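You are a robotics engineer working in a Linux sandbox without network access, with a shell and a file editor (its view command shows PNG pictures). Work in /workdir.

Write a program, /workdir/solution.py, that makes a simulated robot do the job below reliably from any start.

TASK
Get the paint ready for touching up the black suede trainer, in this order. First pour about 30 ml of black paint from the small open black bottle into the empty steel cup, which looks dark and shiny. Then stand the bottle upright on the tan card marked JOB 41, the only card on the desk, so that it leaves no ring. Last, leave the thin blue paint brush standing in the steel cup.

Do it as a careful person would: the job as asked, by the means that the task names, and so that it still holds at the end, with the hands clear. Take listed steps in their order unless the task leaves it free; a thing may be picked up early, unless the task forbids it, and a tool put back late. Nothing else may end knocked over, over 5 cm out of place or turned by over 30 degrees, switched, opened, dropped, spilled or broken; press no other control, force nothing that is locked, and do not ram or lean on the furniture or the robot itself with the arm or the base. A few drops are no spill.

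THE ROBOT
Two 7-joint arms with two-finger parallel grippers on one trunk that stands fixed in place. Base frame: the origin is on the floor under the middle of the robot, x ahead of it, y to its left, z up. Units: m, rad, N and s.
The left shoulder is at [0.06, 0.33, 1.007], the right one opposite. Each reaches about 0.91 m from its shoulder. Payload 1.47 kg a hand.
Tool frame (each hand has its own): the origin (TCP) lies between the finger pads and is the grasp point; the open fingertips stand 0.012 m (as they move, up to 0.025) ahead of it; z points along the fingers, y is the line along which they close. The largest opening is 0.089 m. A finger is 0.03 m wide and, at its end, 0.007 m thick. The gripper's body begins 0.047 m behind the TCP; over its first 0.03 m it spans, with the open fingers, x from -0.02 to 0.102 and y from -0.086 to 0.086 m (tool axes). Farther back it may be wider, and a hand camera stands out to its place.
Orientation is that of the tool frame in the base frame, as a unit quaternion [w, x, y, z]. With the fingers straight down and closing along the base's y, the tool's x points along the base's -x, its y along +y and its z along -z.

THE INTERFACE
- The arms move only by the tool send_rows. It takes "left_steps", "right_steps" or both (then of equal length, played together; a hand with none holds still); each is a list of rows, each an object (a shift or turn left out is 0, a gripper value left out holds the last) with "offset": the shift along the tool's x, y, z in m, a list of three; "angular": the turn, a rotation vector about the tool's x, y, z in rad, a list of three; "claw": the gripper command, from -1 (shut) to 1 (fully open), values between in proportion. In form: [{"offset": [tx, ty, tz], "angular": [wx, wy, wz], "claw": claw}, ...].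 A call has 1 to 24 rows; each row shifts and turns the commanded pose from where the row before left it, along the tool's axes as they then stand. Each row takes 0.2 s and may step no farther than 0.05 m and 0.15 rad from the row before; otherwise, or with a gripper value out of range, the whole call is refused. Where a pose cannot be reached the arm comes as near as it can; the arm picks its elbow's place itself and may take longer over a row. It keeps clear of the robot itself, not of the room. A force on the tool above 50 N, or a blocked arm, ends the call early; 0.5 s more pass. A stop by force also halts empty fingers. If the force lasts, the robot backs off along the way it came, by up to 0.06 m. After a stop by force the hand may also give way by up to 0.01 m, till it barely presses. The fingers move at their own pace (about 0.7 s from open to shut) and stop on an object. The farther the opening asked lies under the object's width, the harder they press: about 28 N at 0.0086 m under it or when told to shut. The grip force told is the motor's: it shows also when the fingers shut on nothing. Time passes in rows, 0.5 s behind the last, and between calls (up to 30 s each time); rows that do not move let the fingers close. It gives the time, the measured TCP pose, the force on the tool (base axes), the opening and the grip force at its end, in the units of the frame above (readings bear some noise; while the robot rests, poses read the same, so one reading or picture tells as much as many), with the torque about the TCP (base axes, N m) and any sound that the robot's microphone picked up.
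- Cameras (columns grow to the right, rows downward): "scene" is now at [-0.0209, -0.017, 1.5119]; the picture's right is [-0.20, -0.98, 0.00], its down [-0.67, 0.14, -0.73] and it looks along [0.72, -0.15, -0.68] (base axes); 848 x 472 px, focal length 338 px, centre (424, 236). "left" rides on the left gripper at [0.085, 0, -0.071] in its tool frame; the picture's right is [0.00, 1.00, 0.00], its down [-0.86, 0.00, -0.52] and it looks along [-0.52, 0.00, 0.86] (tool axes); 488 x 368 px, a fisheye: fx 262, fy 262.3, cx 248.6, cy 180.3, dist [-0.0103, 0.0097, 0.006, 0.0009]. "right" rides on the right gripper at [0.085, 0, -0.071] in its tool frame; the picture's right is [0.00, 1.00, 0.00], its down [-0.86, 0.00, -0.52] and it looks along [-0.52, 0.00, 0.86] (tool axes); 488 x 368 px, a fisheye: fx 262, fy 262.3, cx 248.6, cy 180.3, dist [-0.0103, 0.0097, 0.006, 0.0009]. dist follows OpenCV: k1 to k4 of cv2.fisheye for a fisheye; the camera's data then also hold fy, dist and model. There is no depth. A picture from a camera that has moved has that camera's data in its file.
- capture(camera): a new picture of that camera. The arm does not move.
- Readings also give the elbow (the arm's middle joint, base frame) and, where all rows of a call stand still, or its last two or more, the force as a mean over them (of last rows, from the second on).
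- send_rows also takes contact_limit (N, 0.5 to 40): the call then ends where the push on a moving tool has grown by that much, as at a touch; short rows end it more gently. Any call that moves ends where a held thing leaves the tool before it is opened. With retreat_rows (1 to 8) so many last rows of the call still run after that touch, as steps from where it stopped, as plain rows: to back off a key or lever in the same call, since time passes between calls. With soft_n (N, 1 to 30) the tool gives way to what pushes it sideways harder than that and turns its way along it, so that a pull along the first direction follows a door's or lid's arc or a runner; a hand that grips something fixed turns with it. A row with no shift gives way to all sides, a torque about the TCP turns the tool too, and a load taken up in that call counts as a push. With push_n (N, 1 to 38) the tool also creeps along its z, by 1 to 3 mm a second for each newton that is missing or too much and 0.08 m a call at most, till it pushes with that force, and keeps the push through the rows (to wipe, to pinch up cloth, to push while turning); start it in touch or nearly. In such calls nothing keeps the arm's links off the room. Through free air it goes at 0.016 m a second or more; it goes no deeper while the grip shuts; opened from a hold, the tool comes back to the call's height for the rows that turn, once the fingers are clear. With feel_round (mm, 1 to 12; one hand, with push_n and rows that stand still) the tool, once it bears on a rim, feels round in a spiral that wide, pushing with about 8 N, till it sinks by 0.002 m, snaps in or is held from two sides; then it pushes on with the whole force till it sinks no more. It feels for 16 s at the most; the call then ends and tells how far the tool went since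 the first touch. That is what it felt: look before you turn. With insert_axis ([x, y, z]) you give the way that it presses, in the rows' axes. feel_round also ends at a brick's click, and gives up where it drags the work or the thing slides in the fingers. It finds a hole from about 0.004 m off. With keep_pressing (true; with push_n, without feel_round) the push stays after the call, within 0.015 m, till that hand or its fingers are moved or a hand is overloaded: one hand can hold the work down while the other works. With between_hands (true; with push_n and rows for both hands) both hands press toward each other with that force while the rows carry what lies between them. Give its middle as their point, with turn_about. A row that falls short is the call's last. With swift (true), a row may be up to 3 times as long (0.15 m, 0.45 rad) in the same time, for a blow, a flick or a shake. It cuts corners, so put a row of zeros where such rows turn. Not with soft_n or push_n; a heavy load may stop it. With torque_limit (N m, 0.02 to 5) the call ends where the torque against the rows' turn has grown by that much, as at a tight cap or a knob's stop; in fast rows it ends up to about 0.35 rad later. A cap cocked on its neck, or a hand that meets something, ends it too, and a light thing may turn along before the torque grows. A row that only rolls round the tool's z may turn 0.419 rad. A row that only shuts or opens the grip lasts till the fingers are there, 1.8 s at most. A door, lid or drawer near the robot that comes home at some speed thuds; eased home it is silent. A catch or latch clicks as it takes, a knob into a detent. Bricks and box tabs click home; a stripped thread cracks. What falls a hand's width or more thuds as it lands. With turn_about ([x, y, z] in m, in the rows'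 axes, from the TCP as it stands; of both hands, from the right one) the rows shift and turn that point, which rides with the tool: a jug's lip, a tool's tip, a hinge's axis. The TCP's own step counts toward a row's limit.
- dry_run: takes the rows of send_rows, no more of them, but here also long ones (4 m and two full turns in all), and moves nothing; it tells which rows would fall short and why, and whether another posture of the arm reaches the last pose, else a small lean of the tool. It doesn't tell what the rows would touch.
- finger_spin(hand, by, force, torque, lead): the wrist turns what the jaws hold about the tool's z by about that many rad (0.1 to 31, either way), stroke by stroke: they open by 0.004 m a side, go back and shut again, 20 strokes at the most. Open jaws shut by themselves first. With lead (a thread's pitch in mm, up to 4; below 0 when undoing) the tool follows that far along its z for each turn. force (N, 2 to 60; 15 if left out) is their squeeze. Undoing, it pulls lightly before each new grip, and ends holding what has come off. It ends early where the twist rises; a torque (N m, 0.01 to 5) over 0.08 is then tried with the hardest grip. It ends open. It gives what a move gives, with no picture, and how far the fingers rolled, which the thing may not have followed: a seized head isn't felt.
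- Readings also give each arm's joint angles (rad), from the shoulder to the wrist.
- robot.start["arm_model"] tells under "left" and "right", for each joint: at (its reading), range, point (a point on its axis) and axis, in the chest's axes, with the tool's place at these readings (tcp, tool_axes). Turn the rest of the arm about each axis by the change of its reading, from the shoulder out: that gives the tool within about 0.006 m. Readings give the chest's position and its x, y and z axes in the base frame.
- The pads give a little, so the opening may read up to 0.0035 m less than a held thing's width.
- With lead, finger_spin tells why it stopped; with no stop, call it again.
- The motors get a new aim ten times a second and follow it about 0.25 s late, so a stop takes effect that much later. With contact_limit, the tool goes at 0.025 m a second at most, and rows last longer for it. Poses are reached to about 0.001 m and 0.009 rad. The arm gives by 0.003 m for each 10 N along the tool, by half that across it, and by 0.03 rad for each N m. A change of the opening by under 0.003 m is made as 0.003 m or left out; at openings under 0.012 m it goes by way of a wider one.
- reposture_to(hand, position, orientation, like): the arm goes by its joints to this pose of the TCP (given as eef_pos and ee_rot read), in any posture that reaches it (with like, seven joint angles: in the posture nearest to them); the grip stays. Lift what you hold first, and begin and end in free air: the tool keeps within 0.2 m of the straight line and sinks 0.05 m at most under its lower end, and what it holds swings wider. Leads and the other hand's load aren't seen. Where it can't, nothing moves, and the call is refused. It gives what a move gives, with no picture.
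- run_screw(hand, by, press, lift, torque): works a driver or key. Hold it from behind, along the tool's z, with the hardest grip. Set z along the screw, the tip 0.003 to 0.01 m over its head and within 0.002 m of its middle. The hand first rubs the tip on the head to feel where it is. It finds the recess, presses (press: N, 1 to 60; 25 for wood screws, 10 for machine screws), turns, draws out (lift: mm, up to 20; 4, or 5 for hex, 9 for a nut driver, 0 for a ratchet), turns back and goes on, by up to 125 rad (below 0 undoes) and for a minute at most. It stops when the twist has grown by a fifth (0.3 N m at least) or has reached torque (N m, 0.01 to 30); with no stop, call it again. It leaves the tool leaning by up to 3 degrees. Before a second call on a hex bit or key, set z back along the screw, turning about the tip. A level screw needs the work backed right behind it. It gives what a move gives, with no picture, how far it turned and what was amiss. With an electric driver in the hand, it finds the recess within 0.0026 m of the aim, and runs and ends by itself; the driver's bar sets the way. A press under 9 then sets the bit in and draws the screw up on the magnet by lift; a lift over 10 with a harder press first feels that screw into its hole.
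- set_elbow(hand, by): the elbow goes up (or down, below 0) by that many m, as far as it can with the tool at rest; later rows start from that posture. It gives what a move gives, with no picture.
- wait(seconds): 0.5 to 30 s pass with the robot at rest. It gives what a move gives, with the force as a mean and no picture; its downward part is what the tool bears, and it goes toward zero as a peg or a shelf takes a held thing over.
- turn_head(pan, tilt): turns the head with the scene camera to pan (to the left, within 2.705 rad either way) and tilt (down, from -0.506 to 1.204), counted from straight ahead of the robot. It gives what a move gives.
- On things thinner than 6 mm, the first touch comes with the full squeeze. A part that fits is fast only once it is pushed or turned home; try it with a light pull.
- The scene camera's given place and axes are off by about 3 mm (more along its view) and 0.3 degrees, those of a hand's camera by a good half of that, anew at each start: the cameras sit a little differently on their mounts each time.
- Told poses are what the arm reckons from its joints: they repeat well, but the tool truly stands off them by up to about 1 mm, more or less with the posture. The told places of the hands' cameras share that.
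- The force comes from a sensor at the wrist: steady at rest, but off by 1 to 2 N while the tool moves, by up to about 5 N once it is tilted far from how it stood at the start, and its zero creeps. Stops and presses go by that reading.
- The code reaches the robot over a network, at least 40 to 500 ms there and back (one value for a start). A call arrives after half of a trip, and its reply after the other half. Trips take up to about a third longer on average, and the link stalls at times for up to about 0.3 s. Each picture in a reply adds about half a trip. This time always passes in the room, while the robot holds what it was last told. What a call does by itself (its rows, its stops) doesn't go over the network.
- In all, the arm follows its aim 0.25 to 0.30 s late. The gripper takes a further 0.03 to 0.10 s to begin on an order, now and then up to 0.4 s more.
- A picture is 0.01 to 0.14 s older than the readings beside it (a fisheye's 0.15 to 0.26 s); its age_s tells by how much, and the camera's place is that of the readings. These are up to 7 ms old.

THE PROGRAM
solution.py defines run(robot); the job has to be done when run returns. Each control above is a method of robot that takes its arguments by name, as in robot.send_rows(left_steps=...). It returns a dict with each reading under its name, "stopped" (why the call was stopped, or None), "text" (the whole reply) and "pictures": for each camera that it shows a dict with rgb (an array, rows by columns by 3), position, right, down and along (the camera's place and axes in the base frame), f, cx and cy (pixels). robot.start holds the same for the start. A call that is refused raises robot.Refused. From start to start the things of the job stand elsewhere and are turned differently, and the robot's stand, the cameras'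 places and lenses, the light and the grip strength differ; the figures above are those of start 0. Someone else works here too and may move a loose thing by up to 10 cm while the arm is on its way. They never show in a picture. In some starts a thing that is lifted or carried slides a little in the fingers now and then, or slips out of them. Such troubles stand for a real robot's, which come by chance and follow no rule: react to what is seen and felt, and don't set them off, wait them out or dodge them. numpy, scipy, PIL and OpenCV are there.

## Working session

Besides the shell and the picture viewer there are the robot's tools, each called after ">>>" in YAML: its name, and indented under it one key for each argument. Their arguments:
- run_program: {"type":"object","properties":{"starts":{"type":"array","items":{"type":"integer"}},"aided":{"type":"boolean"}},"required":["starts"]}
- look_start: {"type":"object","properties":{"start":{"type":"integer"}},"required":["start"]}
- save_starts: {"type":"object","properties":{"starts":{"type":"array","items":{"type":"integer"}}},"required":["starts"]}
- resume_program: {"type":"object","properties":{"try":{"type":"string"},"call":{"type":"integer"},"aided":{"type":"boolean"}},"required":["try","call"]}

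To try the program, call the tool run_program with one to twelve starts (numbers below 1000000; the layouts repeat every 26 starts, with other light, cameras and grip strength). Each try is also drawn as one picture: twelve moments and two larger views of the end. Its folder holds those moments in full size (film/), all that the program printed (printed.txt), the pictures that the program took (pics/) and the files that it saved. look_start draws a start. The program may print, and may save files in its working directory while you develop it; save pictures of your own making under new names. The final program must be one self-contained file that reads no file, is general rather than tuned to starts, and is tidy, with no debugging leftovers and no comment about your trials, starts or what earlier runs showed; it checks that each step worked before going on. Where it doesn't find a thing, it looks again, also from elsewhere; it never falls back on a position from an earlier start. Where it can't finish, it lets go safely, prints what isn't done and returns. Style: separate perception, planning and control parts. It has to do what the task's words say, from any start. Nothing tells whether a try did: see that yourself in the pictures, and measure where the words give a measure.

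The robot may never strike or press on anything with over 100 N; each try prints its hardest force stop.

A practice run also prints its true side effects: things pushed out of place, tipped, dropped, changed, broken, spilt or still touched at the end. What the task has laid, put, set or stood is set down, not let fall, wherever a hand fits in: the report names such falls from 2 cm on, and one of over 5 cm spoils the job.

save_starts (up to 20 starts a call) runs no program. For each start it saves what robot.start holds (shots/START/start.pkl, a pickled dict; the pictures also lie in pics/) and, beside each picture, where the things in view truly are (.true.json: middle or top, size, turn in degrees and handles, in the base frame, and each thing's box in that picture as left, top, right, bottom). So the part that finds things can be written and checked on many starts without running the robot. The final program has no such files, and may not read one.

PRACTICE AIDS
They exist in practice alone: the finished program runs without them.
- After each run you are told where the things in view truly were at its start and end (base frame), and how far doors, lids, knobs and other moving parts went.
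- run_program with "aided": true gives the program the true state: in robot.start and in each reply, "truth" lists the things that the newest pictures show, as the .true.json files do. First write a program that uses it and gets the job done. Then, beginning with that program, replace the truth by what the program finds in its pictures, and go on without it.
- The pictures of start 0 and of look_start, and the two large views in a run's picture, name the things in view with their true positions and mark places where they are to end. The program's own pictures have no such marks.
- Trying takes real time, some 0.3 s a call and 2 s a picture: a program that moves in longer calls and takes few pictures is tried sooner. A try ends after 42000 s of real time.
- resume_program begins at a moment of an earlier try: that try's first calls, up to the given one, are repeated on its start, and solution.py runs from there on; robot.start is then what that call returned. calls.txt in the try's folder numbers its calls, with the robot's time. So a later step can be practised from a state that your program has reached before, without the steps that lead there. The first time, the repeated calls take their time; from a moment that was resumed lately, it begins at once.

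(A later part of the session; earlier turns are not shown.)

```bash
cd /workdir; cat src/d_control.py; cat dev/build.sh dev/trace.py dev/pourdata.py dev/sol.py
```

```text
# ======================================================================================
# Control: one hand
# ======================================================================================

FREE, CARRY, GENTLE, FEELING = (0.04, 0.12), (0.022, 0.08), (0.01, 0.05), (0.0015, 0.02)


class Slipped(Trouble):
    """What the hand held has left it."""


def paced(poses, pace):
    """The path cut into calls, each a list of poses one row apart, eased at both ends.

    pace is the longest shift and turn of a row."""
    lengths = [max(np.linalg.norm(b.p - a.p) / pace[0], np.linalg.norm(a.turn_to(b)) / pace[1], 1e-6)
               for a, b in zip(poses, poses[1:])]
    marks = np.concatenate([[0], np.cumsum(lengths)])
    calls = int(np.ceil(marks[-1] / 20))
    rows = int(np.ceil(marks[-1] / calls)) + 3
    weights = np.minimum(np.minimum(np.arange(rows) + 1, rows - np.arange(rows)), 4)
    for call in range(calls):
        along = np.interp((call + np.cumsum(weights) / weights.sum()) * marks[-1] / calls, marks, np.arange(len(marks)))
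        legs = np.minimum(along.astype(int), len(lengths) - 1)
        yield [poses[leg].toward(poses[leg + 1], at - leg) for leg, at in zip(legs, along)]


def rows_between(poses):
    return [{"offset": a.local(b.p).tolist(), "angular": a.turn_to(b).tolist()} for a, b in zip(poses, poses[1:])]


class Hand:
    """One arm with its gripper and camera. Both hands share the newest readings."""

    def __init__(self, robot, name, readings):
        self.robot, self.name, self.readings = robot, name, readings
        self.chain = Chain(readings["arm_model"][name], np.array(readings["chest position"]))
        self.load_width = None

    def _reading(self, what):
        return np.array(self.readings[f"{self.name}_{what}"], float)

    @property
    def pose(self):
        return Pose(self._reading("eef_pos"), Rotation.from_quat(np.roll(self._reading("ee_rot"), -1)).as_matrix())

    @property
    def state(self):
        return self.pose, self._reading("joint angles")

    @property
    def width(self):
        return float(self._reading("gripper_width"))

    def _call(self, control, **arguments):
        try:
            reply = getattr(self.robot, control)(**arguments)
        except self.robot.Refused as refusal:
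            raise Trouble(f"the robot refused {control}: {refusal}") from None
        self.readings.update(reply)
        return reply

    def _send(self, rows, **options):
        return self._call("send_rows", **{f"{self.name}_steps": rows}, **options)["stopped"]

    def _check_load(self):
        if self.load_width is not None and self.width < 0.5 * self.load_width:
            self.load_width = None
            raise Slipped(f"the {self.name} hand lost what it held")

    def can_follow(self, poses):
        reply = self.robot.dry_run(**{f"{self.name}_steps": rows_between([self.pose] + poses)})
        return not reply.get(f"{self.name} hand would fall short")

    def travel(self, poses, pace, touch=None):
        """Go through the poses; with touch (N), end at a contact and tell whether there was one."""
        for leg in paced([self.pose] + poses, pace):
            stopped = self._send(rows_between([self.pose] + leg), **({"contact_limit": touch} if touch else {}))
            if stopped and self.load_width is not None:
                self.wait(0.8)
            self._check_load()
            if stopped and touch:
                return True
            if stopped:
                raise Trouble(f"the {self.name} hand was stopped: {stopped}")
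        if np.linalg.norm(self.pose.p - poses[-1].p) > 0.01:
            raise Trouble(f"the {self.name} hand fell short of its aim")
        return False

    def reposture(self, pose):
        """Swing the empty hand through free air to a pose, in an easy posture."""
        self._call("reposture_to", hand=self.name, position=pose.p.tolist(),
                   orientation=np.roll(Rotation.from_matrix(pose.R).as_quat(), 1).tolist(),
                   like=self.chain.easy_posture(pose.p[None], pose.R[None])[0].tolist())

    def open_to(self, opening):
        self.load_width = None
        self._send([{"claw": min(2 * opening / FULL_OPENING - 1, 1.0)}])

    def grip(self, narrowest, widest):
        """Shut the fingers; tells whether they stopped on something that wide."""
        self._send([{"claw": -1.0}])
        self.load_width = self.width if narrowest < self.width < widest else None
        return self.load_width is not None

    def wait(self, seconds):
        self._call("wait", seconds=seconds)
        self._check_load()

    def look(self):
        return View(self._call("capture", camera=self.name)["pictures"][self.name], self.pose)

    def look_past_fingers(self, *others):
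        return self.look().without(finger_parts(self.width) + list(others))


# ======================================================================================
# Control: the job
# ======================================================================================

TRIES = 4
GRIP_HEIGHT = 0.042
FETCH_PITCHES = {np.radians(pitch): abs(pitch - 47) / 30 for pitch in (33, 40, 47, 54, 61)}
POUR_PITCHES = {np.radians(pitch): abs(pitch - 42) / 8 for pitch in (37, 42, 47)}


class Job:
    def __init__(self, robot):
        readings = dict(robot.start)
        self.hands = [Hand(robot, name, readings) for name in SIDES]
        self.desk = self.room = self.card = self.brush = None
        self.bottle = self.cup = None
        self.holder = self.held = None
        self.used = False

    # ---- Shared moves ----

    def plan(self, hand, options, opening, load=None, ignoring=()):
        """The best option that the arm confirms it can follow from where it stands."""
        spheres = hand_spheres(opening) if load is None else np.vstack([hand_spheres(opening), load])
        for option in ranked(options, hand.chain, self.room, spheres, hand.state, ignoring)[:6]:
            if hand.can_follow(option.poses):
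                return option
        raise Trouble(f"the {hand.name} hand has no clear way")

    def rest(self, hand):
        """Take the empty hand up and out of the way."""
        home = rest_pose(SIDES[hand.name])
        if np.linalg.norm(hand.pose.p - home.p) > 0.02:
            up = hand.pose.raised_to(self.desk.z + 0.24)
            back = Pose(at_height(hand.chain.shoulder + 0.42 * level(hand.chain.facing(up.p)), home.p[2]), up.R)
            hand.travel([up], FREE)
            hand.travel([back], FREE)
            hand.reposture(home)

    def nearest_hand(self, *points):
        return min(self.hands, key=lambda hand: max(gap(hand.chain.shoulder, point) for point in points))

    def views_around(self, hand, point):
        """Pictures of a place, each from somewhere else."""
        load = None if self.held is None else bottle_spheres(self.held)
        options = look_options(hand.chain, point, self.desk, self.held)
        for _ in range(TRIES):
            option = self.plan(hand, options, hand.width, load, ["bottle"] if self.held else [])
            hand.travel(option.poses, CARRY if self.held else FREE)
            yield hand.look_past_fingers(*([] if load is None else [bottle_outline(self.held)]))
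            options = [other for other in options if gap(other.poses[-1].p, option.poses[-1].p) > 0.04]

    def locate(self, hand, ring, near, name):
        for view in self.views_around(hand, near):
            foot = find_ring(view, ring, self.desk, near)
            if foot is not None:
                return foot
        raise Trouble(f"the {name} was not found")

    def note_bottle(self, foot):
        self.bottle = foot
        self.room.track("bottle", foot, BOTTLE_RADIUS, BOTTLE_HEIGHT)

    def note_cup(self, foot):
        self.cup = foot
        self.room.track("cup", foot, CUP_RADIUS, CUP_HEIGHT)

    # ---- Finding everything ----

    def survey(self):
        views = []
        for sweep in range(3):
            for hand in self.hands:
                poses = survey_poses(SIDES[hand.name], sweep)
                hand.reposture(poses[0])
                views.append(hand.look_past_fingers())
                for pose in poses[1:]:
                    hand.travel([pose], FREE)
                    views.append(hand.look_past_fingers())
                hand.travel([rest_pose(SIDES[hand.name])], FREE)
            self.desk = DeskMap(views)
            self.room = Room(self.desk)
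            self.card, self.brush = find_card(views, self.desk), find_brush(views, self.desk.z + 0.01)
            bottles, cups = (search_ring(views, ring, self.desk) for ring in (MOUTH_EDGE, CUP_RIM))
            found = {"card": self.card, "brush": self.brush,
                     "bottle": bottles and bottles[0][1] > 0.45, "cup": cups and cups[0][1] > 0.35}
            if all(found.values()):
                self.note_bottle(at_height(bottles[0][0], self.desk.z))
                self.note_cup(at_height(cups[0][0], self.desk.z))
                return
        raise Trouble("not found: " + ", ".join(name for name, thing in found.items() if not thing))

    # ---- Moving the bottle ----

    def pick_bottle(self, hand, pitch_costs):
        """Take the bottle from above and lift it clear of the desk."""
        hand.open_to(BOTTLE_OPENING)
        for _ in range(TRIES):
            options = bottle_pick_options(hand.chain, self.bottle, pitch_costs, GRIP_HEIGHT)
            above, grip = self.plan(hand, options, BOTTLE_OPENING, ignoring=["bottle"]).poses
            hand.travel([above], FREE)
            hand.travel([grip.raised_to(self.desk.z + LOOK_HEIGHT)], CARRY)
            foot = find_ring(hand.look_past_fingers(), BOTTLE_MOUTH, self.desk, self.bottle)
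            if foot is None or gap(foot, self.bottle) > 0.015:
                hand.travel([above], FREE)
                self.note_bottle(self.locate(hand, BOTTLE_MOUTH, self.bottle, "bottle") if foot is None else foot)
                continue
            self.note_bottle(foot)
            grip = Pose(foot + GRIP_HEIGHT * UP, grip.R)
            hand.travel([grip.raised_to(self.desk.z + LOOK_HEIGHT - 0.01)], GENTLE)
            if not hand.travel([grip], GENTLE, touch=4.0):
                expected = Pose(hand.pose.local(foot), hand.pose.R.T)
                if refit_bottle(hand.look(), expected) is not None and hand.grip(0.042, 0.052):
                    self.holder, self.held = hand, refit_bottle(hand.look(), expected) or expected
                    hand.travel([grip.shifted(0.015 * UP)], FEELING)
                    hand.travel([grip.raised_to(self.desk.z + CARRY_HEIGHT)], GENTLE)
                    return
                hand.open_to(BOTTLE_OPENING)
            hand.travel([hand.pose.raised_to(above.p[2])], CARRY)
        raise Trouble("the bottle could not be gripped")

    def check_grip(self):
        """See how the bottle sits in the fingers now."""
        self.held = refit_bottle(self.holder.look(), self.held) or self.held

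    def lower_bottle(self, down):
        """Stand the bottle on what lies under it, by touch, and take the hand up."""
        hand = self.holder
        hand.travel([down.shifted(0.015 * UP)], GENTLE)
        if not hand.travel([down.shifted(-0.015 * UP)], FEELING, touch=2.5):
            raise Trouble("the bottle found nothing to stand on")
        self.note_bottle(at_height(hand.pose.world(self.held.p), self.desk.z))
        hand.open_to(BOTTLE_OPENING)
        self.holder = self.held = None
        hand.travel([hand.pose.raised_to(self.desk.z + LOOK_HEIGHT)], GENTLE)

    def plan_to_stand(self, spot, leeway=np.zeros(3)):
        options = bottle_stand_options(self.holder.chain, self.held, spot, leeway)
        return self.plan(self.holder, options, self.holder.width, bottle_spheres(self.held), ["bottle"])

    def pour_pitches(self, hand):
        """The grip's pitches from which this hand can both pour and reach the card, with their costs."""
        costs = {}
        for pitch, cost in POUR_PITCHES.items():
            held = in_hand(pitch, GRIP_HEIGHT)
            spheres = np.vstack([hand_spheres(2 * BOTTLE_RADIUS), bottle_spheres(held)])
            steps = [(pour_options(hand.chain, held, self.cup), ["bottle", "cup"]),
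                     (bottle_stand_options(hand.chain, held, self.card.centre, self.card.leeway()), ["bottle"])]
            bests = [ranked(options, hand.chain, self.room, spheres, None, ignoring) for options, ignoring in steps]
            costs[pitch] = cost - sum(0.5 * best[0].score if best else -3.0 for best in bests)
        return costs

    def pass_bottle(self, giver, taker):
        """Stand the bottle where the other hand can take it."""
        self.pick_bottle(giver, FETCH_PITCHES)
        spheres = np.vstack([hand_spheres(BOTTLE_OPENING), bottle_spheres(self.held)])
        rated = []
        for spot in islice(free_spots(self.room, [giver.chain, taker.chain], [(self.card.centre, 0.06)]), 8):
            putting = ranked(bottle_stand_options(giver.chain, self.held, spot), giver.chain, self.room, spheres,
                             giver.state, ["bottle"])
            taking = ranked(bottle_pick_options(taker.chain, spot, POUR_PITCHES, GRIP_HEIGHT), taker.chain, self.room,
                            hand_spheres(BOTTLE_OPENING), None, ["bottle"])
            if putting and taking:
                rated.append((min(putting[0].score, taking[0].score) - 0.15 * len(rated), spot))
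        if not rated:
            raise Trouble("there is no free spot that both hands reach")
        above, down = self.plan_to_stand(max(rated, key=lambda entry: entry[0])[1]).poses
        giver.travel([above], CARRY)
        self.check_grip()
        self.lower_bottle(down)
        self.rest(giver)

    def hold_bottle(self):
        """Get the bottle into the hand that reaches the cup and the card."""
        pourer = self.nearest_hand(self.cup, self.card.centre)
        if self.holder is not pourer:
            fetcher = self.nearest_hand(self.bottle)
            if fetcher is not pourer and gap(pourer.chain.shoulder, self.bottle) > 0.65:
                self.pass_bottle(fetcher, pourer)
            self.pick_bottle(pourer, self.pour_pitches(pourer))
        return pourer

    # ---- The three steps ----

    def pour(self):
        raise NotImplementedError

    def stand_on_card(self):
        hand = self.hold_bottle()
        for _ in range(TRIES):
            cards = (find_card([view], self.desk, self.card.centre) for view in self.views_around(hand, self.card.centre))
            card = next(filter(None, cards), None)
            if card is None:
                raise Trouble("the card was not found")
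            self.card = card
            self.check_grip()
            above, down = self.plan_to_stand(card.centre, card.leeway()).poses
            hand.travel([above], CARRY)
            hand.travel([down.shifted(0.04 * UP)], GENTLE)
            card = find_card([hand.look_past_fingers(bottle_outline(self.held))], self.desk, card.centre)
            if card is not None and card.margin(down.world(self.held.p)) > BOTTLE_RADIUS + 0.002:
                self.lower_bottle(down)
                foot = find_ring(hand.look_past_fingers(), BOTTLE_MOUTH, self.desk, self.bottle)
                if foot is None or card.margin(foot) < BOTTLE_RADIUS - 0.003:
                    raise Trouble("the bottle is not seen standing on the card")
                self.rest(hand)
                return
            hand.travel([above], CARRY)
        raise Trouble("the card did not stay in place")

    def pick_brush(self):
        """Pinch the brush's handle with the hand that can take it on to the cup."""
        def rating(hand):
            options = ranked(brush_options(hand.chain, self.brush, self.cup), hand.chain, self.room,
                             hand_spheres(BRUSH_OPENING), hand.state)
            return options[0].score if options else -np.inf

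        hand = max(self.hands, key=rating)
        for _ in range(TRIES):
            sightings = (find_brush([view], self.brush.butt[2]) for view in self.views_around(hand, self.brush.at(0.09)))
            brush = next(filter(None, sightings), None)
            if brush is None:
                raise Trouble("the brush was not found")
            self.brush = brush
            option = self.plan(hand, brush_options(hand.chain, brush, self.cup), BRUSH_OPENING)
            hand.travel(option.poses[:2], FREE)
            hand.open_to(0.04)
            hand.travel([option.poses[2].shifted(0.04 * UP)], CARRY)
            brush = refit_brush(hand.look_past_fingers(), brush)
            if brush is not None:
                grip = brush_grip(brush, *option.detail)
                hand.open_to(BRUSH_OPENING)
                hand.travel([grip.shifted(0.03 * UP), grip.shifted(0.012 * UP)], GENTLE)
                hand.travel([grip.shifted(-0.012 * UP)], FEELING, touch=1.5)
                hand.travel([hand.pose.shifted(0.0005 * UP)], FEELING)
                grip = hand.pose
                if hand.grip(0.0015, 0.011):
                    hand.travel([grip.shifted(0.02 * UP)], GENTLE)
                    hand.travel([option.poses[3]], CARRY)
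                    way = brush.seen_from(grip).way * [1, 0, 1]
                    return hand, Brush((fingertip_reach(0.0) - BRUSH_RADIUS) * UP - BRUSH_GRIP * way, way)
                hand.open_to(BRUSH_OPENING)
            hand.travel([option.poses[1]], CARRY)
        raise Trouble("the brush could not be gripped")

    def stand_brush(self):
        hand, held = self.pick_brush()
        poses = self.plan(hand, brush_drop_options(hand.chain, held, self.cup), hand.width).poses
        hand.travel(poses[:1], CARRY)
        hand.travel(poses[1:2], CARRY)
        hand.travel(poses[2:], GENTLE, touch=2.0)
        hand.open_to(0.03)
        hand.travel([hand.pose.shifted(0.06 * (0.3 * UP - hand.pose.R[:, 2]))], GENTLE)
        hand.travel([hand.pose.raised_to(self.desk.z + TRANSIT_HEIGHT)], CARRY)
        self.rest(hand)


def run(robot):
    job = Job(robot)
    try:
        job.survey()
        job.pour()
        job.stand_on_card()
        job.stand_brush()
    except Trouble as trouble:
        print("Not done:", trouble)
#!/bin/bash
cd /workdir; python3 - "$@" <<'P'
import glob,sys
parts=[open(f).read().strip('\n') for f in sorted(glob.glob('src/*.py'))]+[open(f'dev/{a}.py').read() for a in sys.argv[1:]]
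open('solution.py','w').write('\n\n\n'.join(parts)+'\n')
P
python3 -m py_compile solution.py && rm -rf __pycache__; wc -l solution.py
# ---- development only ----
import pickle, traceback, json
LOG=open('log.txt','w')
def log(*a): print(*a,file=LOG,flush=True)
np.set_printoptions(precision=4,suppress=True,linewidth=200)
NV=[0]; TAG=['']
_call=Hand._call
def call(self,control,**k):
    r=_call(self,control,**k)
    if control!='capture':
        log(f"{r['time_s']:.1f} {self.name[0]} {control} p{self.pose.p} w{self.width:.4f} F{r.get(self.name+'_mean force') or r[self.name+'_wrist_force']} q{np.round(self.state[1],2)}",r['stopped'] or '', *[v for k,v in r.items() if 'sound' in k or 'heard' in k])
        if r['stopped'] and 'as was asked' not in r['stopped']: log('   TEXT',r['text'][:700])
    return r
Hand._call=call
_look=Hand.look
def look(self):
    v=_look(self); import inspect
    who=[f.function for f in inspect.stack()[1:5] if not f.function.startswith(('look','<'))][0]
    NV[0]+=1; t=self.readings.get('truth') or []
    log(f'  VIEW {NV[0]+2} {self.name} {who} {TAG[0]}',*[f"{x['name']}{x['centre']}t{x.get('tilt')}" for x in t if x['name'] in('black paint bottle','steel cup','paint brush') and who!='survey'])
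    META.append(dict(n=NV[0]+2,hand=self.name,who=who,tag=TAG[0],width=self.width,truth=t,t=self.readings['time_s'],held=None if JOB[0].held is None else (JOB[0].held.p,JOB[0].held.R),cup=JOB[0].cup,z=JOB[0].desk and JOB[0].desk.z))
    return v
META=[]; JOB=[None]
Hand.look=look
_can=Hand.can_follow
def can(self,poses):
    r=self.robot.dry_run(**{f"{self.name}_steps": rows_between([self.pose] + poses)}); ok=_can(self,poses) if 0 else not r.get(f"{self.name} hand would fall short")
    log('  DRY',ok,{k:v for k,v in r.items() if k not in('text','pictures','truth')} if not ok or NV[0]<19 else ''); return ok
Hand.can_follow=can
def wrap(name,show):
    f=globals()[name]
    def g(*a,**k):
        r=f(*a,**k); log('  ',name,show(r,*a) if r is not None else None); return r
    globals()[name]=g
wrap('find_ring',lambda r,*a:r); wrap('find_card',lambda r,*a:r); wrap('find_brush',lambda r,*a:r); wrap('refit_brush',lambda r,*a:r)
wrap('refit_bottle',lambda r,v,h,*a:(r.p@r.R*1000).round(1))
wrap('ranked',lambda r,*a:(len(r),len(a[0]),round(float(r[0].score),2) if r else None))
_init=Job.__init__
def init(self,robot): _init(self,robot); JOB[0]=self
Job.__init__=init
_ti=Trouble.__init__
def ti(self,*a): _ti(self,*a); log('TROUBLE',*a,[f.name for f in traceback.extract_stack()[-6:-1]])
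Trouble.__init__=ti
_run=run
def run(robot):
    try: _run(robot)
    finally:
        pickle.dump(META,open('meta.pkl','wb'))
        if JOB[0].desk: pickle.dump({k:(v.astype(np.float32) if getattr(v,'dtype',0)==float and v.ndim else v) for k,v in JOB[0].desk.__dict__.items()},open('desk.pkl','wb'))
def pour(self):
    hand=self.hold_bottle()
    self.note_cup(self.locate(hand,CUP_RIM,self.cup,'cup')); self.check_grip()
    option=self.plan(hand,pour_options(hand.chain,self.held,self.cup),hand.width,bottle_spheres(self.held),['bottle','cup']); P=option.detail
    log('POUR',np.degrees([P.heading,P.toward-P.heading]),P.rises)
    hand.travel(option.poses[:1],CARRY)
    def eye_over(tilt,off,rise):
        R=P._axes(np.radians(tilt)); return Pose.holding(CAMERA_AT,self.cup+(CUP_HEIGHT+rise)*UP+off*level(P.heading),R)
    def measure(tag):
        hand.travel([eye_over(40,0.0,0.15)],GENTLE); hand.wait(3); TAG[0]=tag+' over'; hand.look()
        hand.travel([eye_over(25,-0.025,0.165)],GENTLE); hand.wait(3); TAG[0]=tag+' near'; hand.look()
        hand.travel([eye_over(0,-0.065,0.175)],GENTLE); hand.wait(1); TAG[0]=tag+' up1'; hand.look(); hand.wait(5); TAG[0]=tag+' up6'; hand.look(); TAG[0]=''
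    measure('0')
    for a in [68,76,82]:
        hand.travel([P.at(np.radians(30))]+P.between(np.radians(35),np.radians(55)),GENTLE); hand.wait(1); hand.wait(2)
        hand.travel(P.between(np.radians(55),np.radians(a)),(0.004,0.015)); hand.wait(2); TAG[0]=f'{a} t2'; hand.look(); hand.wait(4); TAG[0]=f'{a} t6'; hand.look()
        hand.travel(P.between(np.radians(a),np.radians(55)),(0.006,0.03)); hand.wait(0.5); hand.wait(2)
        hand.travel(P.between(np.radians(55),np.radians(40)),GENTLE)
        measure(str(a))
    hand.travel([hand.pose.raised_to(self.desk.z+CARRY_HEIGHT)],GENTLE)
Job.pour=pour
import glob,json,cv2,numpy as np,sys,types
S=types.ModuleType('S'); sys.modules['S']=S
for f in sorted(glob.glob('/workdir/src/*.py')): exec(compile(open(f).read(),f,'exec'),S.__dict__)
M=np.array([[0,1,0],[-0.8562,0,-0.5165],[-0.5165,0,0.8562]])
def load(png,opening=0.0888,extra=[]):
    d=json.load(open(png[:-4]+'.json')); d['rgb']=cv2.imread(png)[...,::-1].copy()
    R=np.array([d['right'],d['down'],d['along']]).T@M; R=S.Rotation.from_matrix(R).as_matrix()
    v=S.View(d,S.Pose(np.array(d['position'])-R@S.CAMERA_AT,R))
    if opening is not None: v=v.without(S.finger_parts(opening)+extra)
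    v.name=png; return v
def files(run): return sorted(glob.glob(run+'/pics/*.png'),key=lambda f:(int(f.split('/')[-1].split('_')[0]),f))[3:]
def views(run,**k): return [load(f,**k) for f in files(run)]
np.set_printoptions(precision=4,suppress=True,linewidth=200)
import pickle
def run_views(run,who=None,tag=None,fingers=True):
    "views of a traced run with their notes"
    run=glob.glob(f'/workdir/runs/{run}*')[0]; fs=files(run); out=[]
    for m,f in zip(pickle.load(open(run+'/meta.pkl','rb')),fs):
        if (who and m['who'] not in who) or (tag and tag not in m['tag']): continue
        v=load(f,m['width'] if fingers else None); v.m=m; v.truth={t['name']:t for t in m['truth']}; v.held=m['held'] and S.Pose(*m['held']); out.append(v)
    return out
def run_desk(run):
    D=S.DeskMap.__new__(S.DeskMap); D.__dict__=pickle.load(open(glob.glob(f'/workdir/runs/{run}*')[0]+'/desk.pkl','rb')); return D
```

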